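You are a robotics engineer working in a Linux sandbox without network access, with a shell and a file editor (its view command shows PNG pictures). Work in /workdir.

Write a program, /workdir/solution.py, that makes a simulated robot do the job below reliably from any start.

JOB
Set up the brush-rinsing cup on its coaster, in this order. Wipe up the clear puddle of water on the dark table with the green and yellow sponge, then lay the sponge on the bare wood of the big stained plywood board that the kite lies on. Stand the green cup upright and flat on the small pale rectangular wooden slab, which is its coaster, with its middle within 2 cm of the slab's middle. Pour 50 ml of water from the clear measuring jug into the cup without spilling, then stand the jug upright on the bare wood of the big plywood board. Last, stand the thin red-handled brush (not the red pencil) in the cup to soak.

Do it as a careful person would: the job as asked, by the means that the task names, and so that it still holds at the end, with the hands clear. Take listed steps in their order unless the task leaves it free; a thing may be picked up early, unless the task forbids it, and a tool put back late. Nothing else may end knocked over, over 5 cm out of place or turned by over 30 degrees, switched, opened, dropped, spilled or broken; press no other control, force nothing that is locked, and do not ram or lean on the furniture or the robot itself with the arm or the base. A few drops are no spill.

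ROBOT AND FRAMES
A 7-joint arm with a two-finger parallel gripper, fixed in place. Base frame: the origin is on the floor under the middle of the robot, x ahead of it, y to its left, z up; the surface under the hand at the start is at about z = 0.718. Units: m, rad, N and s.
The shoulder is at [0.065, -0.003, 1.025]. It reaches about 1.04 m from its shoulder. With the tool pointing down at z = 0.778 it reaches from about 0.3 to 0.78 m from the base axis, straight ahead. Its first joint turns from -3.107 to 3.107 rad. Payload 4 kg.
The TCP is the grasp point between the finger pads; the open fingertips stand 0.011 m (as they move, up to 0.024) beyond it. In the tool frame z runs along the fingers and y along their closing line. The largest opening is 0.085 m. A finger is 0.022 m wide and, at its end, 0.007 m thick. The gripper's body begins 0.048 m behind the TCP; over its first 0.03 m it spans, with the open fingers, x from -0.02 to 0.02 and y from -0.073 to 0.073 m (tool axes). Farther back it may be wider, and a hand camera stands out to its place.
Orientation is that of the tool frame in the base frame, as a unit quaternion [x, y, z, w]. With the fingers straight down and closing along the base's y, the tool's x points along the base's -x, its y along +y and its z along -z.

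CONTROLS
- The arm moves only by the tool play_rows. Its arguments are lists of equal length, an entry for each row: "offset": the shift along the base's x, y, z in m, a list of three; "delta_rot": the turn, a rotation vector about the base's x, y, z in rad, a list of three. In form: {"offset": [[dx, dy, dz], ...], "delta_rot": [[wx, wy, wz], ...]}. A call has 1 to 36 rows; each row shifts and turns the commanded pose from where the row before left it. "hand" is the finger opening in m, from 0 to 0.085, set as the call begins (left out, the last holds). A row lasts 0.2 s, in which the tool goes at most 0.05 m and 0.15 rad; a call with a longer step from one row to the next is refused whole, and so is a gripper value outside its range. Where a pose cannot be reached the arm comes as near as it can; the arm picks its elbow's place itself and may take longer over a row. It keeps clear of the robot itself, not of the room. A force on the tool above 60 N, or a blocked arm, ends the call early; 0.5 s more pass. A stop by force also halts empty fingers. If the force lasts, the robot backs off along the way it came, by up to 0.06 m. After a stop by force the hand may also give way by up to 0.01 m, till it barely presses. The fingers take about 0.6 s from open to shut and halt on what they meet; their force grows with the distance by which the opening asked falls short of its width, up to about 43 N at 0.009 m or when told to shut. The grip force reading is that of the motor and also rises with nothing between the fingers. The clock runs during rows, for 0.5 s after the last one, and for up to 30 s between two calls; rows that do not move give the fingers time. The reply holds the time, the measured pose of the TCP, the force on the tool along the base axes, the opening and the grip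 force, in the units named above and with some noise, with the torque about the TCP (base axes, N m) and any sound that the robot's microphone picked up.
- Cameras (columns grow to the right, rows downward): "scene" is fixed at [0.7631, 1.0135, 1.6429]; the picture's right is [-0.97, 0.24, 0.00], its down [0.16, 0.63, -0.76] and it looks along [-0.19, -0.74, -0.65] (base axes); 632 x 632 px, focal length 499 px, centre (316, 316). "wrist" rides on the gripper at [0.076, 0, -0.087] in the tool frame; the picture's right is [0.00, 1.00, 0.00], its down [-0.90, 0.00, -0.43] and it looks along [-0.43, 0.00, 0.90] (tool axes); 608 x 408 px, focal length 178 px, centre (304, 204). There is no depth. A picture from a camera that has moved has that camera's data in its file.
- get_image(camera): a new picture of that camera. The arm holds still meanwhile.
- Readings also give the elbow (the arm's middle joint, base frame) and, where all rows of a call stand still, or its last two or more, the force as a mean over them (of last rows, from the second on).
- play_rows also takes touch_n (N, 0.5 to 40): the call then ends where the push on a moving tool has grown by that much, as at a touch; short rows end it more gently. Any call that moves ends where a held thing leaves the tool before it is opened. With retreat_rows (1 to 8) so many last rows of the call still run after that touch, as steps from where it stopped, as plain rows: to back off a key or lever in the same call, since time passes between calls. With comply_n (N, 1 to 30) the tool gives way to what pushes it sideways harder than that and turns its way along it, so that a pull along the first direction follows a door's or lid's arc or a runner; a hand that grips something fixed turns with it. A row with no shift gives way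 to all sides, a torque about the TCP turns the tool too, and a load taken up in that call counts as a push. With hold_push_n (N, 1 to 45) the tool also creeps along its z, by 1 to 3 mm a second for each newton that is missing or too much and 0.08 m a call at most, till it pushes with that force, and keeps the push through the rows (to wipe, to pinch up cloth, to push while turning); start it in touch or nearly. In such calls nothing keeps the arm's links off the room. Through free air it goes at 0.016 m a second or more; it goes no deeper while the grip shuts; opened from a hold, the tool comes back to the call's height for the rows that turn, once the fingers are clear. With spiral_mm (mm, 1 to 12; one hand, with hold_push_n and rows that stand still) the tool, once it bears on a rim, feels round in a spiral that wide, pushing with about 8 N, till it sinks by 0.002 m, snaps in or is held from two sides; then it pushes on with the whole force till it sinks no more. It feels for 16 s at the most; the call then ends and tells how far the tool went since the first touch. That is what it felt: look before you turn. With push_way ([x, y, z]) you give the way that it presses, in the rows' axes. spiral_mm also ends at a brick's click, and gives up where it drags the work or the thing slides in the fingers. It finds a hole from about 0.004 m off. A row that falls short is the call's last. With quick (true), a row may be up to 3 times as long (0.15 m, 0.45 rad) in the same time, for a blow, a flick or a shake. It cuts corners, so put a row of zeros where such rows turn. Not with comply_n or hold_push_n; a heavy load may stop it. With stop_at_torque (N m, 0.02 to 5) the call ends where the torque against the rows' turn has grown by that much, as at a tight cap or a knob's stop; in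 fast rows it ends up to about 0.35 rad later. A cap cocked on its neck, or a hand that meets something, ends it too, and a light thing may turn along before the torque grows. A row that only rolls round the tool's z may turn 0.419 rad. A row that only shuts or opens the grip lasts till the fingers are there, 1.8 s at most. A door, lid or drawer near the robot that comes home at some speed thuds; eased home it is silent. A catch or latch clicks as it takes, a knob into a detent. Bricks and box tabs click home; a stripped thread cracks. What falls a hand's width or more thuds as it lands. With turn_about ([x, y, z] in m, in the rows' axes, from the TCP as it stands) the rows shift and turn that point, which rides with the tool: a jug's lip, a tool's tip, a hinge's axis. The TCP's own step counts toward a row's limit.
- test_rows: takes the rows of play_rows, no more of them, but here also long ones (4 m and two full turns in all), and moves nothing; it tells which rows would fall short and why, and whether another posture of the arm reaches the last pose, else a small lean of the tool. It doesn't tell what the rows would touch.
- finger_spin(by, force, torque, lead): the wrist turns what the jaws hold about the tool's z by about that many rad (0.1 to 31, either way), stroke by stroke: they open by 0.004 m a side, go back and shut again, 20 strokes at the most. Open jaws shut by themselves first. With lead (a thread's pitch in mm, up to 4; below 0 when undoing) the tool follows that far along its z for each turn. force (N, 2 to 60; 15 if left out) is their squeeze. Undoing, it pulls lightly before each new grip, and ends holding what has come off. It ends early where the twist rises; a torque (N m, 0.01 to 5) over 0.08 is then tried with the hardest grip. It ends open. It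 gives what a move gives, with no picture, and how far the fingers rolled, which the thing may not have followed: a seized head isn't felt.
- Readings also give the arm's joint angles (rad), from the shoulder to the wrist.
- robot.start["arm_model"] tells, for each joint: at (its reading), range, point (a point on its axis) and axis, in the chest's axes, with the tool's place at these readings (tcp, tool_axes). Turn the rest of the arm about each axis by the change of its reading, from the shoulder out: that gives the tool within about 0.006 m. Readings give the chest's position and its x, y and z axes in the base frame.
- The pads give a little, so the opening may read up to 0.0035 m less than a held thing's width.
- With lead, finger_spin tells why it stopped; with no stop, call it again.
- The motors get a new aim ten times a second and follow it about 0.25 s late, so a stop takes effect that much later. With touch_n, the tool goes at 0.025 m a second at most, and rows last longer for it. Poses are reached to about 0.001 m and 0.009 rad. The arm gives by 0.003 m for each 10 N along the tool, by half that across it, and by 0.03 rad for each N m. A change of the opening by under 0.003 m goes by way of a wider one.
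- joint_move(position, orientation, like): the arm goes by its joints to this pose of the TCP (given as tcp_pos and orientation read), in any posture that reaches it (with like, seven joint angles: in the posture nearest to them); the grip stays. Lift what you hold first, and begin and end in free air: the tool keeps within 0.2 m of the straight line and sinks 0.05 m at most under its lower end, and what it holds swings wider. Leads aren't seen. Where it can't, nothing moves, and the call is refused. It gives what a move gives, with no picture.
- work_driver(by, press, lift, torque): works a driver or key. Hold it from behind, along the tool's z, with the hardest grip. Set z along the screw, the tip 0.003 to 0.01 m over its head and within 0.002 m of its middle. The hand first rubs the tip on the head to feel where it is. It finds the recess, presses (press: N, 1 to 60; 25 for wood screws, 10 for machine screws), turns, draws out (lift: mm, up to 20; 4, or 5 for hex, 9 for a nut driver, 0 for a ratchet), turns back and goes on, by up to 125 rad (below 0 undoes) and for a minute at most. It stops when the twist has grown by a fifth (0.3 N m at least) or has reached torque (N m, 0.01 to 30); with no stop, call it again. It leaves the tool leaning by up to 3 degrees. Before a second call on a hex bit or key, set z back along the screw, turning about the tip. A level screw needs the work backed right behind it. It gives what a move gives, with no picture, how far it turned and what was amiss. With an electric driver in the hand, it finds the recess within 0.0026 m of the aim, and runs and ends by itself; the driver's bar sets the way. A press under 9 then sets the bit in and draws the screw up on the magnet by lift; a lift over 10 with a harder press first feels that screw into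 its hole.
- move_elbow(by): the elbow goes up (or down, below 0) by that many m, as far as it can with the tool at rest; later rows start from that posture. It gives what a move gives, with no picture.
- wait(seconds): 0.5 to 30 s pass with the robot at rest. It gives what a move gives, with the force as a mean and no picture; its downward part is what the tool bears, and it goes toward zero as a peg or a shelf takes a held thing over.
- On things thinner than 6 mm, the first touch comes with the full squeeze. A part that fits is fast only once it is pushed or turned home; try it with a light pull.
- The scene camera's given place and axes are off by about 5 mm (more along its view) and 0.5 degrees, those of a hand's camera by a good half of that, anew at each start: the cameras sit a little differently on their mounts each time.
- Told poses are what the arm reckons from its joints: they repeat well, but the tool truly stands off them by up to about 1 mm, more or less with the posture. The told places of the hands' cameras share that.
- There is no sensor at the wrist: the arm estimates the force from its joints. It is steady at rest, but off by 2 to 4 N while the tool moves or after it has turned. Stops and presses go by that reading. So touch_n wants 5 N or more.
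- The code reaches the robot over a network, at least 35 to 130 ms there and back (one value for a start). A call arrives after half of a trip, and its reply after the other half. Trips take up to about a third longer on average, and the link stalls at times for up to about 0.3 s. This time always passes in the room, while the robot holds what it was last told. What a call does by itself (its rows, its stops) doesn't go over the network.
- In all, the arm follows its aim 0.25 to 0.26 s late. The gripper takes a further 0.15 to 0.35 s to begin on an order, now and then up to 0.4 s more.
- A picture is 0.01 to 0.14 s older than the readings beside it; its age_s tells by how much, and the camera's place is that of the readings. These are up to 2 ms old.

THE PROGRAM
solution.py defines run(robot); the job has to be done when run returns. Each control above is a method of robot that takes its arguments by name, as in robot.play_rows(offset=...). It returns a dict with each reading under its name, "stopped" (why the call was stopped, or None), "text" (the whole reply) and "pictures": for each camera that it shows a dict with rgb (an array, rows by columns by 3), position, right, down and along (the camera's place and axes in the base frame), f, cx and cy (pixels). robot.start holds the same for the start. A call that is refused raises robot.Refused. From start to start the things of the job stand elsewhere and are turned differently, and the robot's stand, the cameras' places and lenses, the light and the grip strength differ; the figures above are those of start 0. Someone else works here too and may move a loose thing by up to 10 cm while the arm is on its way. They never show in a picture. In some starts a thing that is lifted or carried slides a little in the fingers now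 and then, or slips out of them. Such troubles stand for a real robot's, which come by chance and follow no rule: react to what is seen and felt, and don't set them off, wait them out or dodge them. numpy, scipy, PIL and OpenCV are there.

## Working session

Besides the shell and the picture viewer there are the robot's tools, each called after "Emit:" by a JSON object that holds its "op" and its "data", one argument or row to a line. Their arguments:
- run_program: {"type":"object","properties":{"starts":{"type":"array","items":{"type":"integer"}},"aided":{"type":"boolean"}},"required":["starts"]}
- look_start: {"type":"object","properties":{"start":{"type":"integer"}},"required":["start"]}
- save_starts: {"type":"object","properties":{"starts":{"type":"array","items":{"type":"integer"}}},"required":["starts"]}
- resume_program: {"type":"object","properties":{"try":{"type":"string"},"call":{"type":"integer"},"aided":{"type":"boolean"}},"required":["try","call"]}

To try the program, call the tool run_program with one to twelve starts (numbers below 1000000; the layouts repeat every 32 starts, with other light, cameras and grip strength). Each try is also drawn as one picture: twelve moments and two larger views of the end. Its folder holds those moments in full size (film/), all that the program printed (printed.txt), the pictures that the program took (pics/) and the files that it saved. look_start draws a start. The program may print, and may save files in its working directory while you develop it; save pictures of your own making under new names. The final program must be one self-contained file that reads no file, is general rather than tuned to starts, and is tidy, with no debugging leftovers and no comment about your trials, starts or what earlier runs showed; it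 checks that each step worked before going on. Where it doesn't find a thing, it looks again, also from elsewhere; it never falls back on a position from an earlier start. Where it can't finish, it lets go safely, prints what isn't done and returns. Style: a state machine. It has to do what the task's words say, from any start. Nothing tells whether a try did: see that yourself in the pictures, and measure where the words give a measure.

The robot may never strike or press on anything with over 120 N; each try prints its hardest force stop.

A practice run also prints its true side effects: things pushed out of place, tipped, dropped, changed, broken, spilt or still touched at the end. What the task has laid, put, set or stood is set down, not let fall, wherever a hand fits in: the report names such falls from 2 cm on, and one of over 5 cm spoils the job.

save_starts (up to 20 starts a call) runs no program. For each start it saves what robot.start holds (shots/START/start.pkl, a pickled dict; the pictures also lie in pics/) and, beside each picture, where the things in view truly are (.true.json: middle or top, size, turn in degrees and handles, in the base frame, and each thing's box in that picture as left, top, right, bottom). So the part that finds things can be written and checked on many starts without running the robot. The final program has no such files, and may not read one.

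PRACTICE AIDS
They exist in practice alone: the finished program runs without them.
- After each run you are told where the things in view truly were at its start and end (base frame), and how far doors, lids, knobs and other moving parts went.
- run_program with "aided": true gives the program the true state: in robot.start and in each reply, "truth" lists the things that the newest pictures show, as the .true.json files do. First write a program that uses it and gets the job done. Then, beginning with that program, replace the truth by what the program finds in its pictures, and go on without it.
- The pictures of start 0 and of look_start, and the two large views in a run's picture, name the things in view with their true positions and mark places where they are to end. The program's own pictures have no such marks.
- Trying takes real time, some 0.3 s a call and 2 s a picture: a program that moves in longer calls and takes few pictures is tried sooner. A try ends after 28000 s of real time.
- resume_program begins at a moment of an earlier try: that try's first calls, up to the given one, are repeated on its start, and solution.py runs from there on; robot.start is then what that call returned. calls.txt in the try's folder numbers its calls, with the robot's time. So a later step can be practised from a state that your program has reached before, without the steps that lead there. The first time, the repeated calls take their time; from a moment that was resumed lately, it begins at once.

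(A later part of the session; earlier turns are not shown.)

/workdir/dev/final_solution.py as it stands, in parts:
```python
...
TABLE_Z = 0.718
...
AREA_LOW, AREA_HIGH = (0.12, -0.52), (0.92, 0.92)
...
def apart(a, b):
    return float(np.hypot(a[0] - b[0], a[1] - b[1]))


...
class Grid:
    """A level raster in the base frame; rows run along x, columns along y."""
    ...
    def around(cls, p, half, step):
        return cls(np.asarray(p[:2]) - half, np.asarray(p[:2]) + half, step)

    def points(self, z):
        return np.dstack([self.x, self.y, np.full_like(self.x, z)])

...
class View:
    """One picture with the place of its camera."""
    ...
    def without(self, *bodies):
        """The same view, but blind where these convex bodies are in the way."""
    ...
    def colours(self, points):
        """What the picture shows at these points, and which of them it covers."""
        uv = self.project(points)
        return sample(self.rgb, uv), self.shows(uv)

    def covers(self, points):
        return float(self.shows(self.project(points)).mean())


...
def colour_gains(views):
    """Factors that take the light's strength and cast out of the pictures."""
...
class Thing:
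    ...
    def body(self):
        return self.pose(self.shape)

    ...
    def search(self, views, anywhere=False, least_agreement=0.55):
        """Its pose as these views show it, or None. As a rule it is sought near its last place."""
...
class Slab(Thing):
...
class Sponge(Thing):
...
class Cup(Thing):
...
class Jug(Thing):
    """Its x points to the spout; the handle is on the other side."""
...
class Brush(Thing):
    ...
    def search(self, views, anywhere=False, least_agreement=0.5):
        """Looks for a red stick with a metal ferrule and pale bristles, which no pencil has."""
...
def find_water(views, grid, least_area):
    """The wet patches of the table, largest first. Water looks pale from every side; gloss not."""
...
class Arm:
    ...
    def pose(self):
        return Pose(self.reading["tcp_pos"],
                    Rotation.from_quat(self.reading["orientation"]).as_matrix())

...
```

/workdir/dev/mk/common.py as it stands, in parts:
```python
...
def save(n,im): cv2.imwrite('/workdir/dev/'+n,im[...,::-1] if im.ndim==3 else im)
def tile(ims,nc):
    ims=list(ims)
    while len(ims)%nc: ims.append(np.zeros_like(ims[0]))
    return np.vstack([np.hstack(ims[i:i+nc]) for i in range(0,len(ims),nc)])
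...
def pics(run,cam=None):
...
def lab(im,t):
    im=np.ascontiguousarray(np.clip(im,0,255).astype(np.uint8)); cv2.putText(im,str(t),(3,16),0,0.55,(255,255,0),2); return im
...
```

Emit:
{"op": "run_program", "data": {
  "starts": [65,66,67,68,69,70,71,72,73,74,75,76]
}}

```text
start 65: the program ran to its end; ended at 326 s after 164 calls; force stops 0; side effects: none; picture: runs/028_start65/film.png
truly, at the start (base frame, m): sponge middle [0.413, -0.164, 0.734]; plywood work board top [0.91, -0.08, 0.72], turned -90.0 degrees; rinse cup middle [0.32, 0.35, 0.761], turned -90.0 degrees; dye sample board middle [0.35, 0.15, 0.722], turned -90.0 degrees; measuring jug middle [0.379, 0.492, 0.79], turned -95.0 degrees; glue brush middle [0.489, 0.051, 0.721], turned 16.0 degrees
truly, at the end (base frame, m): sponge middle [0.698, -0.042, 0.736]; plywood work board top [0.91, -0.08, 0.72], turned -90.0 degrees; rinse cup middle [0.351, 0.15, 0.77], turned -91.0 degrees; dye sample board middle [0.35, 0.15, 0.722], turned -90.0 degrees; measuring jug middle [0.688, 0.131, 0.792], turned -136.0 degrees; glue brush middle [0.33, 0.161, 0.802], turned -28.0 degrees; paper offcut middle [0.552, -0.12, 0.719], its own corners [[0.532, -0.107, 0.723], [0.535, -0.144, 0.719], [0.567, -0.155, 0.718], [0.568, -0.096, 0.718]], 100% lying open; paper scrap middle [0.713, 0.033, 0.721], its own corners [[0.7, 0.037, 0.72], [0.715, 0.02, 0.72], [0.724, 0.026, 0.72], [0.712, 0.047, 0.72]], 100% lying open; paper offcut middle [0.522, -0.153, 0.719], its own corners [[0.5, -0.123, 0.718], [0.469, -0.146, 0.718], [0.558, -0.186, 0.718], [0.555, -0.153, 0.718]], 100% lying open; paper offcut middle [0.547, -0.214, 0.72], its own corners [[0.542, -0.189, 0.718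], [0.533, -0.23, 0.718], [0.558, -0.223, 0.72], [0.559, -0.203, 0.718]], 100% lying open; paper offcut middle [0.49, -0.187, 0.72], its own corners [[0.468, -0.148, 0.718], [0.478, -0.2, 0.722], [0.507, -0.23, 0.718], [0.499, -0.126, 0.718]], 100% lying open; glue jar middle [0.818, 0.096, 0.766], turned -58.0 degrees; paper offcut middle [0.523, -0.235, 0.72], its own corners [[0.502, -0.227, 0.719], [0.507, -0.237, 0.719], [0.545, -0.25, 0.718], [0.531, -0.228, 0.718]], 100% lying open; paper offcut middle [0.485, -0.258, 0.72], its own corners [[0.449, -0.244, 0.718], [0.46, -0.27, 0.718], [0.494, -0.273, 0.721], [0.518, -0.245, 0.718]], 100% lying open; line spool middle [0.505, -0.328, 0.738], turned -70.0 degrees; small open bag middle [0.505, -0.328, 0.734]
Poured 46 ml.
The job is done.

start 66: the program ran to its end; ended at 338 s after 176 calls; force stops 0; side effects: none; picture: runs/028_start66/film.png
truly, at the start (base frame, m): sponge middle [0.352, -0.165, 0.734]; plywood work board top [0.91, -0.03, 0.72], turned -90.0 degrees; rinse cup middle [0.32, 0.4, 0.761], turned -90.0 degrees; dye sample board middle [0.35, 0.2, 0.722], turned -90.0 degrees; measuring jug middle [0.555, 0.447, 0.79], turned 32.0 degrees; glue brush middle [0.452, 0.015, 0.721], turned -57.0 degrees
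truly, at the end (base frame, m): sponge middle [0.697, 0.004, 0.736]; plywood work board top [0.91, -0.03, 0.72], turned -90.0 degrees; rinse cup middle [0.351, 0.2, 0.77], turned -91.0 degrees; dye sample board middle [0.35, 0.2, 0.722], turned -90.0 degrees; measuring jug middle [0.693, 0.175, 0.792], turned -130.0 degrees; glue brush middle [0.34, 0.221, 0.802], turned -58.0 degrees; paper offcut middle [0.552, -0.07, 0.719], its own corners [[0.532, -0.057, 0.723], [0.535, -0.094, 0.719], [0.567, -0.105, 0.718], [0.568, -0.046, 0.718]], 100% lying open; paper scrap middle [0.713, 0.083, 0.721], its own corners [[0.7, 0.087, 0.72], [0.715, 0.07, 0.72], [0.724, 0.076, 0.72], [0.712, 0.097, 0.72]], 100% lying open; paper offcut middle [0.522, -0.103, 0.719], its own corners [[0.5, -0.073, 0.718], [0.469, -0.096, 0.718], [0.558, -0.136, 0.718], [0.555, -0.103, 0.718]], 100% lying open; paper offcut middle [0.547, -0.164, 0.72], its own corners [[0.542, -0.139, 0.718], [0.533, -0.18, 0.718], [0.558, -0.173, 0.72], [0.559, -0.153, 0.718]], 100% lying open; paper offcut middle [0.49, -0.137, 0.72], its own corners [[0.468, -0.098, 0.718], [0.478, -0.15, 0.722], [0.507, -0.18, 0.718], [0.499, -0.076, 0.718]], 100% lying open; paper offcut middle [0.523, -0.185, 0.72], its own corners [[0.502, -0.177, 0.719], [0.507, -0.187, 0.719], [0.545, -0.2, 0.718], [0.531, -0.178, 0.718]], 100% lying open; glue jar middle [0.818, 0.146, 0.766], turned -58.0 degrees; paper offcut middle [0.485, -0.208, 0.72], its own corners [[0.449, -0.194, 0.718], [0.46, -0.22, 0.718], [0.494, -0.223, 0.721], [0.518, -0.195, 0.718]], 100% lying open; line spool middle [0.505, -0.278, 0.738], turned -70.0 degrees; small open bag middle [0.505, -0.278, 0.734]
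Poured 53 ml.
The job is done.

start 67: the program ran to its end; ended at 454 s after 208 calls; force stops 0; side effects: none; picture: runs/028_start67/film.png
truly, at the start (base frame, m): sponge middle [0.35, -0.009, 0.734]; plywood work board top [0.91, -0.03, 0.72], turned -90.0 degrees; rinse cup middle [0.32, 0.4, 0.761], turned -90.0 degrees; dye sample board middle [0.368, 0.205, 0.722], turned -179.0 degrees; measuring jug middle [0.448, 0.407, 0.79], turned -90.0 degrees; glue brush middle [0.35, -0.116, 0.721], turned -178.0 degrees; paper offcut middle [0.552, -0.07, 0.719], its own corners [[0.532, -0.057, 0.723], [0.535, -0.094, 0.719], [0.567, -0.105, 0.718], [0.568, -0.046, 0.718]], 100% lying open; paper offcut middle [0.522, -0.103, 0.719], its own corners [[0.5, -0.073, 0.718], [0.469, -0.096, 0.718], [0.558, -0.136, 0.718], [0.555, -0.103, 0.718]], 100% lying open; paper offcut middle [0.49, -0.137, 0.72], its own corners [[0.468, -0.098, 0.718], [0.478, -0.15, 0.722], [0.507, -0.18, 0.718], [0.499, -0.076, 0.718]], 100% lying open
truly, at the end (base frame, m): sponge middle [0.699, 0.008, 0.736]; plywood work board top [0.91, -0.03, 0.72], turned -90.0 degrees; rinse cup middle [0.367, 0.206, 0.77], turned -91.0 degrees; dye sample board middle [0.368, 0.205, 0.722], turned -179.0 degrees; measuring jug middle [0.676, 0.181, 0.792], turned -132.0 degrees; glue brush middle [0.386, 0.191, 0.802], turned 141.0 degrees; paper offcut middle [0.552, -0.07, 0.719], its own corners [[0.532, -0.057, 0.723], [0.535, -0.094, 0.719], [0.567, -0.105, 0.718], [0.568, -0.046, 0.718]], 100% lying open; paper scrap middle [0.713, 0.083, 0.721], its own corners [[0.7, 0.087, 0.72], [0.715, 0.07, 0.72], [0.724, 0.076, 0.72], [0.712, 0.097, 0.72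]], 100% lying open; paper offcut middle [0.522, -0.103, 0.719], its own corners [[0.5, -0.073, 0.718], [0.469, -0.096, 0.718], [0.558, -0.136, 0.718], [0.555, -0.103, 0.718]], 100% lying open; paper offcut middle [0.547, -0.164, 0.72], its own corners [[0.542, -0.139, 0.718], [0.533, -0.18, 0.718], [0.558, -0.173, 0.72], [0.559, -0.153, 0.718]], 100% lying open; paper offcut middle [0.49, -0.137, 0.72], its own corners [[0.468, -0.098, 0.718], [0.478, -0.15, 0.722], [0.507, -0.18, 0.718], [0.499, -0.076, 0.718]], 100% lying open; glue jar middle [0.818, 0.146, 0.766], turned -58.0 degrees; paper offcut middle [0.523, -0.185, 0.72], its own corners [[0.502, -0.177, 0.719], [0.507, -0.187, 0.719], [0.545, -0.2, 0.718], [0.531, -0.178, 0.718]], 100% lying open; paper offcut middle [0.485, -0.208, 0.72], its own corners [[0.449, -0.194, 0.718], [0.46, -0.22, 0.718], [0.494, -0.223, 0.721], [0.518, -0.195, 0.718]], 100% lying open; line spool middle [0.505, -0.278, 0.738], turned -70.0 degrees; small open bag middle [0.505, -0.278, 0.734]
Poured 49 ml.
The job is done.

start 68: the program ran to its end; ended at 319 s after 164 calls; force stops 0; side effects: none; picture: runs/028_start68/film.png
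truly, at the start (base frame, m): sponge middle [0.408, -0.119, 0.734]; plywood work board top [0.91, -0.03, 0.72], turned -90.0 degrees; rinse cup middle [0.326, 0.391, 0.761], turned 103.0 degrees; dye sample board middle [0.35, 0.2, 0.722], turned -90.0 degrees; measuring jug middle [0.548, 0.3, 0.79], turned -39.0 degrees; glue brush middle [0.451, -0.007, 0.721], turned 2.0 degrees; paper offcut middle [0.49, -0.137, 0.72], its own corners [[0.468, -0.098, 0.718], [0.478, -0.15, 0.722], [0.507, -0.18, 0.718], [0.499, -0.076, 0.718]], 100% lying open; paper offcut middle [0.522, -0.103, 0.719], its own corners [[0.5, -0.073, 0.718], [0.469, -0.096, 0.718], [0.558, -0.136, 0.718], [0.555, -0.103, 0.718]], 100% lying open; paper offcut middle [0.552, -0.07, 0.719], its own corners [[0.532, -0.057, 0.723], [0.535, -0.094, 0.719], [0.567, -0.105, 0.718], [0.568, -0.046, 0.718]], 100% lying open; paper offcut middle [0.547, -0.164, 0.72], its own corners [[0.542, -0.139, 0.718], [0.533, -0.18, 0.718], [0.558, -0.173, 0.72], [0.559, -0.153, 0.718]], 100% lying open; paper offcut middle [0.523, -0.185, 0.72], its own corners [[0.502, -0.177, 0.719], [0.507, -0.187, 0.719], [0.545, -0.2, 0.718], [0.531, -0.178, 0.718]], 100% lying open; paper offcut middle [0.485, -0.208, 0.72], its own corners [[0.449, -0.194, 0.718], [0.46, -0.22, 0.718], [0.494, -0.223, 0.721], [0.518, -0.195, 0.718]], 100% lying open; line spool middle [0.505, -0.278, 0.738], turned -70.0 degrees; small open bag middle [0.505, -0.278, 0.734]
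truly, at the end (base frame, m): sponge middle [0.7, 0.006, 0.736]; plywood work board top [0.91, -0.03, 0.72], turned -90.0 degrees; rinse cup middle [0.348, 0.2, 0.77], turned 104.0 degrees; dye sample board middle [0.35, 0.2, 0.722], turned -90.0 degrees; measuring jug middle [0.682, 0.178, 0.792], turned -128.0 degrees; glue brush middle [0.326, 0.21, 0.802], turned -27.0 degrees; paper offcut middle [0.552, -0.07, 0.719], its own corners [[0.532, -0.057, 0.723], [0.535, -0.094, 0.719], [0.567, -0.105, 0.718], [0.568, -0.046, 0.718]], 100% lying open; paper scrap middle [0.713, 0.083, 0.721], its own corners [[0.7, 0.087, 0.72], [0.715, 0.07, 0.72], [0.724, 0.076, 0.72], [0.712, 0.097, 0.72]], 100% lying open; paper offcut middle [0.522, -0.103, 0.719], its own corners [[0.5, -0.073, 0.718], [0.469, -0.096, 0.718], [0.558, -0.136, 0.718], [0.555, -0.103, 0.718]], 100% lying open; paper offcut middle [0.547, -0.164, 0.72], its own corners [[0.542, -0.139, 0.718], [0.533, -0.18, 0.718], [0.558, -0.173, 0.72], [0.559, -0.153, 0.718]], 100% lying open; paper offcut middle [0.49, -0.137, 0.72], its own corners [[0.468, -0.098, 0.718], [0.478, -0.15, 0.722], [0.507, -0.18, 0.718], [0.499, -0.076, 0.718]], 100% lying open; paper offcut middle [0.523, -0.185, 0.72], its own corners [[0.502, -0.177, 0.719], [0.507, -0.187, 0.719], [0.545, -0.2, 0.718], [0.531, -0.178, 0.718]], 100% lying open; glue jar middle [0.818, 0.146, 0.766], turned -58.0 degrees; paper offcut middle [0.485, -0.208, 0.72], its own corners [[0.449, -0.194, 0.718], [0.46, -0.22, 0.718], [0.494, -0.223, 0.721], [0.518, -0.195, 0.718]], 100% lying open; line spool middle [0.505, -0.278, 0.738], turned -70.0 degrees; small open bag middle [0.505, -0.278, 0.734]
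Poured 47 ml.
The job is done.

start 69: the program ran to its end; ended at 319 s after 161 calls; force stops 0; side effects: none; picture: runs/028_start69/film.png
truly, at the start (base frame, m): sponge middle [0.342, 0.035, 0.734]; plywood work board top [0.91, 0.07, 0.72], turned -90.0 degrees; rinse cup middle [0.326, 0.498, 0.761], turned -82.0 degrees; dye sample board middle [0.348, 0.291, 0.722], turned 27.0 degrees; measuring jug middle [0.561, 0.381, 0.792], turned 59.0 degrees; glue brush middle [0.527, 0.174, 0.721], turned 47.0 degrees; line spool middle [0.505, -0.178, 0.738], turned -70.0 degrees; small open bag middle [0.505, -0.178, 0.734]; paper offcut middle [0.485, -0.108, 0.72], its own corners [[0.449, -0.094, 0.718], [0.46, -0.12, 0.718], [0.494, -0.123, 0.721], [0.518, -0.095, 0.718]], 100% lying open; paper offcut middle [0.523, -0.085, 0.72], its own corners [[0.502, -0.077, 0.719], [0.507, -0.087, 0.719], [0.545, -0.1, 0.718], [0.531, -0.078, 0.718]], 100% lying open; paper offcut middle [0.547, -0.064, 0.72], its own corners [[0.542, -0.039, 0.718], [0.533, -0.08, 0.718], [0.558, -0.073, 0.72], [0.559, -0.053, 0.718]], 100% lying open; paper offcut middle [0.49, -0.037, 0.72], its own corners [[0.468, 0.002, 0.718], [0.478, -0.05, 0.722], [0.507, -0.08, 0.718], [0.499, 0.024, 0.718]], 100% lying open; paper offcut middle [0.522, -0.003, 0.719], its own corners [[0.5, 0.027, 0.718], [0.469, 0.004, 0.718], [0.558, -0.036, 0.718], [0.555, -0.003, 0.718]], 100% lying open; paper offcut middle [0.552, 0.03, 0.719], its own corners [[0.532, 0.043, 0.723], [0.535, 0.006, 0.719], [0.567, -0.005, 0.718], [0.568, 0.054, 0.718]], 100% lying open; paper strip middle [0.683, -0.25, 0.72], its own corners [[0.598, -0.232, 0.72], [0.601, -0.257,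 0.72], [0.77, -0.261, 0.72], [0.763, -0.24, 0.72]], 100% lying open
truly, at the end (base frame, m): sponge middle [0.698, 0.107, 0.736]; plywood work board top [0.91, 0.07, 0.72], turned -90.0 degrees; rinse cup middle [0.348, 0.289, 0.77], turned -83.0 degrees; dye sample board middle [0.348, 0.291, 0.722], turned 27.0 degrees; measuring jug middle [0.685, 0.278, 0.792], turned -124.0 degrees; glue brush middle [0.356, 0.267, 0.802], turned 112.0 degrees; paper offcut middle [0.552, 0.03, 0.719], its own corners [[0.532, 0.043, 0.723], [0.535, 0.006, 0.719], [0.567, -0.005, 0.718], [0.568, 0.054, 0.718]], 100% lying open; paper offcut middle [0.522, -0.003, 0.719], its own corners [[0.5, 0.027, 0.718], [0.469, 0.004, 0.718], [0.558, -0.036, 0.718], [0.555, -0.003, 0.718]], 100% lying open; paper scrap middle [0.713, 0.183, 0.721], its own corners [[0.7, 0.187, 0.72], [0.715, 0.17, 0.72], [0.724, 0.176, 0.72], [0.712, 0.197, 0.72]], 100% lying open; paper offcut middle [0.547, -0.064, 0.72], its own corners [[0.542, -0.039, 0.718], [0.533, -0.08, 0.718], [0.558, -0.073, 0.72], [0.559, -0.053, 0.718]], 100% lying open; paper offcut middle [0.49, -0.037, 0.72], its own corners [[0.468, 0.002, 0.718], [0.478, -0.05, 0.722], [0.507, -0.08, 0.718], [0.499, 0.024, 0.718]], 100% lying open; paper offcut middle [0.523, -0.085, 0.72], its own corners [[0.502, -0.077, 0.719], [0.507, -0.087, 0.719], [0.545, -0.1, 0.718], [0.531, -0.078, 0.718]], 100% lying open; glue jar middle [0.818, 0.246, 0.766], turned -58.0 degrees; paper offcut middle [0.485, -0.108, 0.72], its own corners [[0.449, -0.094, 0.718], [0.46, -0.12, 0.718], [0.494, -0.123, 0.721], [0.518, -0.095, 0.718]], 100% lying open; line spool middle [0.505, -0.178, 0.738], turned -70.0 degrees; small open bag middle [0.505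, -0.178, 0.734]
Poured 52 ml.
The job is done.

start 70: the program ran to its end; ended at 328 s after 167 calls; force stops 0; side effects: none; picture: runs/028_start70/film.png
truly, at the start (base frame, m): sponge middle [0.306, -0.237, 0.734]; plywood work board top [0.91, -0.08, 0.72], turned -90.0 degrees; rinse cup middle [0.32, 0.35, 0.761], turned -90.0 degrees; dye sample board middle [0.35, 0.15, 0.722], turned -90.0 degrees; measuring jug middle [0.549, 0.366, 0.79], turned 94.0 degrees; glue brush middle [0.351, -0.079, 0.721], turned -162.0 degrees; line spool middle [0.505, -0.328, 0.738], turned -70.0 degrees; paper offcut middle [0.523, -0.235, 0.72], its own corners [[0.502, -0.227, 0.719], [0.507, -0.237, 0.719], [0.545, -0.25, 0.718], [0.531, -0.228, 0.718]], 100% lying open; paper offcut middle [0.485, -0.258, 0.72], its own corners [[0.449, -0.244, 0.718], [0.46, -0.27, 0.718], [0.494, -0.273, 0.721], [0.518, -0.245, 0.718]], 100% lying open; small open bag middle [0.505, -0.328, 0.734]; paper offcut middle [0.49, -0.187, 0.72], its own corners [[0.468, -0.148, 0.718], [0.478, -0.2, 0.722], [0.507, -0.23, 0.718], [0.499, -0.126, 0.718]], 100% lying open; paper offcut middle [0.547, -0.214, 0.72], its own corners [[0.542, -0.189, 0.718], [0.533, -0.23, 0.718], [0.558, -0.223, 0.72], [0.559, -0.203, 0.718]], 100% lying open; paper offcut middle [0.522, -0.153, 0.719], its own corners [[0.5, -0.123, 0.718], [0.469, -0.146, 0.718], [0.558, -0.186, 0.718], [0.555, -0.153, 0.718]], 100% lying open; paper offcut middle [0.552, -0.12, 0.719], its own corners [[0.532, -0.107, 0.723], [0.535, -0.144, 0.719], [0.567, -0.155, 0.718], [0.568, -0.096, 0.718]], 100% lying open; paper strip middle [0.682, -0.4, 0.72], its own corners [[0.598, -0.382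, 0.72], [0.601, -0.407, 0.72], [0.77, -0.411, 0.72], [0.763, -0.39, 0.72]], 100% lying open
truly, at the end (base frame, m): sponge middle [0.7, -0.044, 0.736]; plywood work board top [0.91, -0.08, 0.72], turned -90.0 degrees; rinse cup middle [0.35, 0.149, 0.77], turned -91.0 degrees; dye sample board middle [0.35, 0.15, 0.722], turned -90.0 degrees; measuring jug middle [0.672, 0.148, 0.792], turned 162.0 degrees; glue brush middle [0.366, 0.131, 0.802], turned 131.0 degrees; paper offcut middle [0.552, -0.12, 0.719], its own corners [[0.532, -0.107, 0.723], [0.535, -0.144, 0.719], [0.567, -0.155, 0.718], [0.568, -0.096, 0.718]], 100% lying open; paper scrap middle [0.713, 0.033, 0.721], its own corners [[0.7, 0.037, 0.72], [0.715, 0.02, 0.72], [0.724, 0.026, 0.72], [0.712, 0.047, 0.72]], 100% lying open; paper offcut middle [0.522, -0.153, 0.719], its own corners [[0.5, -0.123, 0.718], [0.469, -0.146, 0.718], [0.558, -0.186, 0.718], [0.555, -0.153, 0.718]], 100% lying open; paper offcut middle [0.547, -0.214, 0.72], its own corners [[0.542, -0.189, 0.718], [0.533, -0.23, 0.718], [0.558, -0.223, 0.72], [0.559, -0.203, 0.718]], 100% lying open; paper offcut middle [0.49, -0.187, 0.72], its own corners [[0.468, -0.148, 0.718], [0.478, -0.2, 0.722], [0.507, -0.23, 0.718], [0.499, -0.126, 0.718]], 100% lying open; glue jar middle [0.818, 0.096, 0.766], turned -58.0 degrees; paper offcut middle [0.523, -0.235, 0.72], its own corners [[0.502, -0.227, 0.719], [0.507, -0.237, 0.719], [0.545, -0.25, 0.718], [0.531, -0.228, 0.718]], 100% lying open; paper offcut middle [0.485, -0.258, 0.72], its own corners [[0.449, -0.244, 0.718], [0.46, -0.27, 0.718], [0.494, -0.273, 0.721], [0.518, -0.245, 0.718]], 100% lying open; line spool middle [0.505, -0.328, 0.738], turned -70.0 degrees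; small open bag middle [0.505, -0.328, 0.734]
Poured 47 ml.
The job is done.

start 71: the program ran to its end; ended at 442 s after 225 calls; force stops 0; side effects: none; picture: runs/028_start71/film.png
truly, at the start (base frame, m): sponge middle [0.322, -0.103, 0.734]; plywood work board top [0.91, 0.07, 0.72], turned -90.0 degrees; rinse cup middle [0.32, 0.5, 0.761], turned -90.0 degrees; dye sample board middle [0.345, 0.288, 0.722], turned -135.0 degrees; measuring jug middle [0.484, 0.599, 0.79], turned 9.0 degrees; glue brush middle [0.353, 0.025, 0.721], turned -1.0 degrees
truly, at the end (base frame, m): sponge middle [0.7, 0.107, 0.736]; plywood work board top [0.91, 0.07, 0.72], turned -90.0 degrees; rinse cup middle [0.345, 0.29, 0.77], turned -91.0 degrees; dye sample board middle [0.345, 0.288, 0.722], turned -135.0 degrees; measuring jug middle [0.689, 0.275, 0.792], turned -122.0 degrees; glue brush middle [0.345, 0.265, 0.802], turned 91.0 degrees; paper offcut middle [0.552, 0.03, 0.719], its own corners [[0.532, 0.043, 0.723], [0.535, 0.006, 0.719], [0.567, -0.005, 0.718], [0.568, 0.054, 0.718]], 100% lying open; paper scrap middle [0.713, 0.183, 0.721], its own corners [[0.7, 0.187, 0.72], [0.715, 0.17, 0.72], [0.724, 0.176, 0.72], [0.712, 0.197, 0.72]], 100% lying open; paper offcut middle [0.522, -0.003, 0.719], its own corners [[0.5, 0.027, 0.718], [0.469, 0.004, 0.718], [0.558, -0.036, 0.718], [0.555, -0.003, 0.718]], 100% lying open; paper offcut middle [0.547, -0.064, 0.72], its own corners [[0.542, -0.039, 0.718], [0.533, -0.08, 0.718], [0.558, -0.073, 0.72], [0.559, -0.053, 0.718]], 100% lying open; paper offcut middle [0.49, -0.037, 0.72], its own corners [[0.468, 0.002, 0.718], [0.478, -0.05, 0.722], [0.507, -0.08,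 0.718], [0.499, 0.024, 0.718]], 100% lying open; paper offcut middle [0.523, -0.085, 0.72], its own corners [[0.502, -0.077, 0.719], [0.507, -0.087, 0.719], [0.545, -0.1, 0.718], [0.531, -0.078, 0.718]], 100% lying open; glue jar middle [0.818, 0.246, 0.766], turned -58.0 degrees; paper offcut middle [0.485, -0.108, 0.72], its own corners [[0.449, -0.094, 0.718], [0.46, -0.12, 0.718], [0.494, -0.123, 0.721], [0.518, -0.095, 0.718]], 100% lying open; line spool middle [0.505, -0.178, 0.738], turned -70.0 degrees; small open bag middle [0.505, -0.178, 0.734]
Poured 49 ml.
The job is done.

start 72: the program ran to its end; ended at 440 s after 208 calls; force stops 0; side effects: none; picture: runs/028_start72/film.png
truly, at the start (base frame, m): sponge middle [0.26, -0.094, 0.734]; plywood work board top [0.91, 0.02, 0.72], turned -90.0 degrees; rinse cup middle [0.32, 0.45, 0.761], turned -90.0 degrees; dye sample board middle [0.36, 0.248, 0.722], turned 0.0 degrees; measuring jug middle [0.553, 0.504, 0.79], turned -17.0 degrees; glue brush middle [0.385, -0.013, 0.721], turned 128.0 degrees; paper offcut middle [0.522, -0.053, 0.719], its own corners [[0.5, -0.023, 0.718], [0.469, -0.046, 0.718], [0.558, -0.086, 0.718], [0.555, -0.053, 0.718]], 100% lying open; paper offcut middle [0.49, -0.087, 0.72], its own corners [[0.468, -0.048, 0.718], [0.478, -0.1, 0.722], [0.507, -0.13, 0.718], [0.499, -0.026, 0.718]], 100% lying open; paper offcut middle [0.552, -0.02, 0.719], its own corners [[0.532, -0.007, 0.723], [0.535, -0.044, 0.719], [0.567, -0.055, 0.718], [0.568, 0.004, 0.718]], 100% lying open; paper offcut middle [0.547, -0.114, 0.72], its own corners [[0.542, -0.089, 0.718], [0.533, -0.13, 0.718], [0.558, -0.123, 0.72], [0.559, -0.103, 0.718]],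 100% lying open; paper offcut middle [0.523, -0.135, 0.72], its own corners [[0.502, -0.127, 0.719], [0.507, -0.137, 0.719], [0.545, -0.15, 0.718], [0.531, -0.128, 0.718]], 100% lying open; paper offcut middle [0.485, -0.158, 0.72], its own corners [[0.449, -0.144, 0.718], [0.46, -0.17, 0.718], [0.494, -0.173, 0.721], [0.518, -0.145, 0.718]], 100% lying open; line spool middle [0.505, -0.228, 0.738], turned -70.0 degrees; small open bag middle [0.505, -0.228, 0.734]; paper scrap middle [0.713, 0.133, 0.721], its own corners [[0.7, 0.137, 0.72], [0.715, 0.12, 0.72], [0.724, 0.126, 0.72], [0.712, 0.147, 0.72]], 100% lying open
truly, at the end (base frame, m): sponge middle [0.696, 0.057, 0.736]; plywood work board top [0.91, 0.02, 0.72], turned -90.0 degrees; rinse cup middle [0.36, 0.248, 0.77], turned -91.0 degrees; dye sample board middle [0.36, 0.248, 0.722], turned 0.0 degrees; measuring jug middle [0.676, 0.228, 0.792], turned -128.0 degrees; glue brush middle [0.375, 0.229, 0.802], turned 128.0 degrees; paper offcut middle [0.552, -0.02, 0.719], its own corners [[0.532, -0.007, 0.723], [0.535, -0.044, 0.719], [0.567, -0.055, 0.718], [0.568, 0.004, 0.718]], 100% lying open; paper scrap middle [0.713, 0.133, 0.721], its own corners [[0.7, 0.137, 0.72], [0.715, 0.12, 0.72], [0.724, 0.126, 0.72], [0.712, 0.147, 0.72]], 100% lying open; paper offcut middle [0.522, -0.053, 0.719], its own corners [[0.5, -0.023, 0.718], [0.469, -0.046, 0.718], [0.558, -0.086, 0.718], [0.555, -0.053, 0.718]], 100% lying open; paper offcut middle [0.547, -0.114, 0.72], its own corners [[0.542, -0.089, 0.718], [0.533, -0.13, 0.718], [0.558, -0.123, 0.72], [0.559, -0.103, 0.718]], 100% lying open; paper offcut middle [0.49, -0.087, 0.72], its own corners [[0.468, -0.048, 0.718], [0.478, -0.1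, 0.722], [0.507, -0.13, 0.718], [0.499, -0.026, 0.718]], 100% lying open; paper offcut middle [0.523, -0.135, 0.72], its own corners [[0.502, -0.127, 0.719], [0.507, -0.137, 0.719], [0.545, -0.15, 0.718], [0.531, -0.128, 0.718]], 100% lying open; glue jar middle [0.818, 0.196, 0.766], turned -58.0 degrees; paper offcut middle [0.485, -0.158, 0.72], its own corners [[0.449, -0.144, 0.718], [0.46, -0.17, 0.718], [0.494, -0.173, 0.721], [0.518, -0.145, 0.718]], 100% lying open; line spool middle [0.505, -0.228, 0.738], turned -70.0 degrees; small open bag middle [0.505, -0.228, 0.734]
Poured 54 ml.
The job is done.

start 73: the program ran to its end; ended at 335 s after 178 calls; force stops 0; side effects: none; picture: runs/028_start73/film.png
truly, at the start (base frame, m): sponge middle [0.313, -0.025, 0.734]; plywood work board top [0.91, 0.07, 0.72], turned -90.0 degrees; rinse cup middle [0.327, 0.489, 0.761], turned -129.0 degrees; dye sample board middle [0.35, 0.3, 0.722], turned -90.0 degrees; measuring jug middle [0.29, 0.64, 0.79], turned 164.0 degrees; glue brush middle [0.288, 0.172, 0.721], turned 152.0 degrees
truly, at the end (base frame, m): sponge middle [0.699, 0.106, 0.736]; plywood work board top [0.91, 0.07, 0.72], turned -90.0 degrees; rinse cup middle [0.35, 0.301, 0.77], turned -130.0 degrees; dye sample board middle [0.35, 0.3, 0.722], turned -90.0 degrees; measuring jug middle [0.685, 0.28, 0.792], turned -124.0 degrees; glue brush middle [0.371, 0.289, 0.802], turned 148.0 degrees; paper offcut middle [0.552, 0.03, 0.719], its own corners [[0.532, 0.043, 0.723], [0.535, 0.006, 0.719], [0.567, -0.005, 0.718], [0.568, 0.054, 0.718]], 100% lying open; paper offcut middle [0.522, -0.003, 0.719], its own corners [[0.5, 0.027, 0.718],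 [0.469, 0.004, 0.718], [0.558, -0.036, 0.718], [0.555, -0.003, 0.718]], 100% lying open; paper scrap middle [0.713, 0.183, 0.721], its own corners [[0.7, 0.187, 0.72], [0.715, 0.17, 0.72], [0.724, 0.176, 0.72], [0.712, 0.197, 0.72]], 100% lying open; paper offcut middle [0.547, -0.064, 0.72], its own corners [[0.542, -0.039, 0.718], [0.533, -0.08, 0.718], [0.558, -0.073, 0.72], [0.559, -0.053, 0.718]], 100% lying open; paper offcut middle [0.49, -0.037, 0.72], its own corners [[0.468, 0.002, 0.718], [0.478, -0.05, 0.722], [0.507, -0.08, 0.718], [0.499, 0.024, 0.718]], 100% lying open; paper offcut middle [0.523, -0.085, 0.72], its own corners [[0.502, -0.077, 0.719], [0.507, -0.087, 0.719], [0.545, -0.1, 0.718], [0.531, -0.078, 0.718]], 100% lying open; glue jar middle [0.818, 0.246, 0.766], turned -58.0 degrees; paper offcut middle [0.485, -0.108, 0.72], its own corners [[0.449, -0.094, 0.718], [0.46, -0.12, 0.718], [0.494, -0.123, 0.721], [0.518, -0.095, 0.718]], 100% lying open; line spool middle [0.505, -0.178, 0.738], turned -70.0 degrees; small open bag middle [0.505, -0.178, 0.734]
Poured 50 ml.
Could not take the brush: the brush is no longer before the fingers
The brush is no longer where it was.
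The job is done.

start 74: the program ran to its end; ended at 344 s after 175 calls; force stops 0; side effects: none; picture: runs/028_start74/film.png
truly, at the start (base frame, m): sponge middle [0.282, -0.281, 0.734]; plywood work board top [0.91, -0.08, 0.72], turned -90.0 degrees; rinse cup middle [0.32, 0.35, 0.761], turned -90.0 degrees; dye sample board middle [0.336, 0.163, 0.722], turned 138.0 degrees; measuring jug middle [0.319, 0.487, 0.79], turned -8.0 degrees; glue brush middle [0.502, 0.009, 0.721], turned 92.0 degrees; paper offcut middle [0.49, -0.187, 0.72], its own corners [[0.468, -0.148, 0.718], [0.478, -0.2, 0.722], [0.507, -0.23, 0.718], [0.499, -0.126, 0.718]], 100% lying open; paper offcut middle [0.485, -0.258, 0.72], its own corners [[0.449, -0.244, 0.718], [0.46, -0.27, 0.718], [0.494, -0.273, 0.721], [0.518, -0.245, 0.718]], 100% lying open; paper offcut middle [0.522, -0.153, 0.719], its own corners [[0.5, -0.123, 0.718], [0.469, -0.146, 0.718], [0.558, -0.186, 0.718], [0.555, -0.153, 0.718]], 100% lying open; paper offcut middle [0.523, -0.235, 0.72], its own corners [[0.502, -0.227, 0.719], [0.507, -0.237, 0.719], [0.545, -0.25, 0.718], [0.531, -0.228, 0.718]], 100% lying open; line spool middle [0.505, -0.328, 0.738], turned -70.0 degrees; paper offcut middle [0.547, -0.214, 0.72], its own corners [[0.542, -0.189, 0.718], [0.533, -0.23, 0.718], [0.558, -0.223, 0.72], [0.559, -0.203, 0.718]], 100% lying open; small open bag middle [0.505, -0.328, 0.734]; paper offcut middle [0.552, -0.12, 0.719], its own corners [[0.532, -0.107, 0.723], [0.535, -0.144, 0.719], [0.567, -0.155, 0.718], [0.568, -0.096, 0.718]], 100% lying open
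truly, at the end (base frame, m): sponge middle [0.7, -0.043, 0.736]; plywood work board top [0.91, -0.08, 0.72], turned -90.0 degrees; rinse cup middle [0.336, 0.162, 0.77], turned -90.0 degrees; dye sample board middle [0.336, 0.163, 0.722], turned 138.0 degrees; measuring jug middle [0.673, 0.131, 0.792], turned -138.0 degrees; glue brush middle [0.336, 0.138, 0.802], turned 91.0 degrees; paper offcut middle [0.552, -0.12, 0.719], its own corners [[0.532, -0.107, 0.723], [0.535, -0.144, 0.719], [0.567, -0.155, 0.718], [0.568, -0.096, 0.718]], 100% lying open; paper scrap middle [0.713, 0.033, 0.721], its own corners [[0.7, 0.037, 0.72], [0.715, 0.02, 0.72], [0.724, 0.026, 0.72], [0.712, 0.047, 0.72]], 100% lying open; paper offcut middle [0.522, -0.153, 0.719], its own corners [[0.5, -0.123, 0.718], [0.469, -0.146, 0.718], [0.558, -0.186, 0.718], [0.555, -0.153, 0.718]], 100% lying open; paper offcut middle [0.547, -0.214, 0.72], its own corners [[0.542, -0.189, 0.718], [0.533, -0.23, 0.718], [0.558, -0.223, 0.72], [0.559, -0.203, 0.718]], 100% lying open; paper offcut middle [0.49, -0.187, 0.72], its own corners [[0.468, -0.148, 0.718], [0.478, -0.2, 0.722], [0.507, -0.23, 0.718], [0.499, -0.126, 0.718]], 100% lying open; glue jar middle [0.818, 0.096, 0.766], turned -58.0 degrees; paper offcut middle [0.523, -0.235, 0.72], its own corners [[0.502, -0.227, 0.719], [0.507, -0.237, 0.719], [0.545, -0.25, 0.718], [0.531, -0.228, 0.718]], 100% lying open; paper offcut middle [0.485, -0.258, 0.72], its own corners [[0.449, -0.244, 0.718], [0.46, -0.27, 0.718], [0.494, -0.273, 0.721], [0.518, -0.245, 0.718]], 100% lying open; line spool middle [0.505, -0.328, 0.738], turned -70.0 degrees; small open bag middle [0.505, -0.328, 0.734]
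Poured 51 ml.
The job is done.

start 75: the program ran to its end; ended at 326 s after 163 calls; force stops 0; side effects: none; picture: runs/028_start75/film.png
truly, at the start (base frame, m): sponge middle [0.377, -0.066, 0.734]; plywood work board top [0.91, -0.03, 0.72], turned -90.0 degrees; rinse cup middle [0.32, 0.4, 0.761], turned -90.0 degrees; dye sample board middle [0.339, 0.213, 0.722], turned 148.0 degrees; measuring jug middle [0.357, 0.522, 0.79], turned -1.0 degrees; glue brush middle [0.553, 0.28, 0.721], turned -102.0 degrees
truly, at the end (base frame, m): sponge middle [0.702, 0.008, 0.736]; plywood work board top [0.91, -0.03, 0.72], turned -90.0 degrees; rinse cup middle [0.339, 0.213, 0.77], turned -89.0 degrees; dye sample board middle [0.339, 0.213, 0.722], turned 148.0 degrees; measuring jug middle [0.687, 0.183, 0.792], turned -127.0 degrees; glue brush middle [0.331, 0.236, 0.802], turned -71.0 degrees; paper offcut middle [0.552, -0.07, 0.719], its own corners [[0.532, -0.057, 0.723], [0.535, -0.094, 0.719], [0.567, -0.105, 0.718], [0.568, -0.045, 0.718]], 100% lying open; paper scrap middle [0.713, 0.083, 0.721], its own corners [[0.7, 0.088, 0.72], [0.715, 0.07, 0.72], [0.724, 0.076, 0.72], [0.712, 0.097, 0.72]], 100% lying open; paper offcut middle [0.522, -0.103, 0.719], its own corners [[0.5, -0.073, 0.718], [0.469, -0.095, 0.718], [0.558, -0.136, 0.718], [0.555, -0.103, 0.718]], 100% lying open; paper offcut middle [0.547, -0.164, 0.72], its own corners [[0.542, -0.139, 0.718], [0.533, -0.18, 0.718], [0.558, -0.173, 0.72], [0.559, -0.153, 0.718]], 100% lying open; paper offcut middle [0.49, -0.137, 0.72], its own corners [[0.468, -0.098, 0.718], [0.478, -0.15, 0.722], [0.507, -0.18, 0.718], [0.499, -0.076, 0.718]], 100%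 lying open; glue jar middle [0.818, 0.146, 0.766], turned -58.0 degrees; paper offcut middle [0.523, -0.185, 0.72], its own corners [[0.502, -0.177, 0.719], [0.507, -0.187, 0.719], [0.545, -0.199, 0.718], [0.531, -0.178, 0.718]], 100% lying open; paper offcut middle [0.485, -0.208, 0.72], its own corners [[0.449, -0.194, 0.718], [0.46, -0.22, 0.718], [0.494, -0.223, 0.721], [0.518, -0.195, 0.718]], 100% lying open; line spool middle [0.505, -0.278, 0.738], turned -70.0 degrees; small open bag middle [0.505, -0.278, 0.734]
Poured 53 ml.
The job is done.

start 76: the program ran to its end; ended at 326 s after 165 calls; force stops 0; side effects: none; picture: runs/028_start76/film.png
truly, at the start (base frame, m): sponge middle [0.385, -0.116, 0.734]; plywood work board top [0.91, -0.03, 0.72], turned -90.0 degrees; rinse cup middle [0.326, 0.409, 0.761], turned -72.0 degrees; dye sample board middle [0.35, 0.2, 0.722], turned -90.0 degrees; measuring jug middle [0.461, 0.459, 0.79], turned -84.0 degrees; glue brush middle [0.429, 0.109, 0.721], turned -171.0 degrees; paper offcut middle [0.49, -0.137, 0.72], its own corners [[0.468, -0.098, 0.718], [0.478, -0.15, 0.722], [0.507, -0.18, 0.718], [0.499, -0.076, 0.718]], 100% lying open; paper offcut middle [0.522, -0.103, 0.719], its own corners [[0.5, -0.073, 0.718], [0.469, -0.095, 0.718], [0.558, -0.136, 0.718], [0.555, -0.103, 0.718]], 100% lying open; paper offcut middle [0.552, -0.07, 0.719], its own corners [[0.532, -0.057, 0.723], [0.535, -0.094, 0.719], [0.567, -0.105, 0.718], [0.568, -0.045, 0.718]], 100% lying open; paper offcut middle [0.547, -0.164, 0.72], its own corners [[0.542, -0.139, 0.718], [0.533, -0.18, 0.718], [0.558, -0.173, 0.72], [0.559, -0.153, 0.718]], 100% lying open; paper offcut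 middle [0.523, -0.185, 0.72], its own corners [[0.502, -0.177, 0.719], [0.507, -0.187, 0.719], [0.545, -0.199, 0.718], [0.531, -0.178, 0.718]], 100% lying open; paper offcut middle [0.485, -0.208, 0.72], its own corners [[0.449, -0.194, 0.718], [0.46, -0.22, 0.718], [0.494, -0.223, 0.721], [0.518, -0.195, 0.718]], 100% lying open; line spool middle [0.505, -0.278, 0.738], turned -70.0 degrees; small open bag middle [0.505, -0.278, 0.734]
truly, at the end (base frame, m): sponge middle [0.701, 0.006, 0.736]; plywood work board top [0.91, -0.03, 0.72], turned -90.0 degrees; rinse cup middle [0.351, 0.201, 0.77], turned -71.0 degrees; dye sample board middle [0.35, 0.2, 0.722], turned -90.0 degrees; measuring jug middle [0.68, 0.175, 0.792], turned -128.0 degrees; glue brush middle [0.368, 0.183, 0.802], turned 137.0 degrees; paper offcut middle [0.552, -0.07, 0.719], its own corners [[0.532, -0.057, 0.723], [0.535, -0.094, 0.719], [0.567, -0.105, 0.718], [0.568, -0.045, 0.718]], 100% lying open; paper scrap middle [0.713, 0.083, 0.721], its own corners [[0.7, 0.088, 0.72], [0.715, 0.07, 0.72], [0.724, 0.076, 0.72], [0.712, 0.097, 0.72]], 100% lying open; paper offcut middle [0.522, -0.103, 0.719], its own corners [[0.5, -0.073, 0.718], [0.469, -0.095, 0.718], [0.558, -0.136, 0.718], [0.555, -0.103, 0.718]], 100% lying open; paper offcut middle [0.547, -0.164, 0.72], its own corners [[0.542, -0.139, 0.718], [0.533, -0.18, 0.718], [0.558, -0.173, 0.72], [0.559, -0.153, 0.718]], 100% lying open; paper offcut middle [0.49, -0.137, 0.72], its own corners [[0.468, -0.098, 0.718], [0.478, -0.15, 0.722], [0.507, -0.18, 0.718], [0.499, -0.076, 0.718]], 100% lying open; glue jar middle [0.818, 0.146, 0.766], turned -58.0 degrees; paper offcut middle [0.523, -0.185, 0.72], its own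 corners [[0.502, -0.177, 0.719], [0.507, -0.187, 0.719], [0.545, -0.199, 0.718], [0.531, -0.178, 0.718]], 100% lying open; paper offcut middle [0.485, -0.208, 0.72], its own corners [[0.449, -0.194, 0.718], [0.46, -0.22, 0.718], [0.494, -0.223, 0.721], [0.518, -0.195, 0.718]], 100% lying open; line spool middle [0.505, -0.278, 0.738], turned -70.0 degrees; small open bag middle [0.505, -0.278, 0.734]
Poured 49 ml.
The job is done.
```

```bash
cd /workdir/dev; ls ../runs/028_start65 ../runs/028_start65/film; ls ../runs/028_start65/pics | head -8; ls ../runs/028_start65/pics | wc -l; cat > w5.py <<'E'
from common import *
import final_solution as F,sys,re
from final_solution import *
ims=[]
for d in sorted(glob.glob(f'/workdir/runs/{sys.argv[1]}_*')):
    r,s=map(int,re.findall(r'(\d+)_start(\d+)',d)[0]); P=pics((r,s),'wrist')
    g=colour_gains([View(p,gap=.085) for p in P[:6]]); V=[View(p,None,g,.085) for p in P]
    slab=Slab(); th=[slab,Cup(slab),Jug(),Sponge(slab)]
    for t in th: t.pose=t.search(V[:8],least_agreement=0.1)
    U=[v.without(*[t.body() for t in th if t.pose]) for v in V[:8]]
    c=find_water(U,Grid(AREA_LOW,AREA_HIGH,0.002),0.0018)[0].mean(0)
    G=Grid.around(c,0.1,0.001); pts=G.points(TABLE_Z)
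    key=lambda v:v.covers(pts[::10,::10])-0.3*apart(v.pose.p,c)
    b=max(V[:8],key=key); a=max([v for v in V[-12:] if v.pose.p[2]>1.0],key=key)
    ims+= [lab(b.colours(pts)[0][:200,:200]*1.3,f'{s} before'),lab(a.colours(pts)[0][:200,:200]*1.3,'end')]
save('a.png',tile(ims,6))
E
python w5.py 028
```

```text
../runs/028_start65:
calls.txt
film
film.png
pics
printed.txt
solution.py

../runs/028_start65/film:
00_0s.png
01_20s.png
02_45s.png
03_64s.png
04_93s.png
05_112s.png
06_140s.png
07_166s.png
08_202s.png
09_242s.png
10_286s.png
11_326s.png
000_scene.json
000_scene.png
000_wrist.json
000_wrist.png
004_wrist.json
004_wrist.png
006_wrist.json
006_wrist.png
112Traceback (most recent call last):
  File "/workdir/dev/w5.py", line 11, in <module>
    c=find_water(U,Grid(AREA_LOW,AREA_HIGH,0.002),0.0018)[0].mean(0)
      ~~~~~~~~~~~~~~~~~~~~~~~~~~~~~~~~~~~~~~~~~~~~~~~~~~~^^^
IndexError: list index out of range
```

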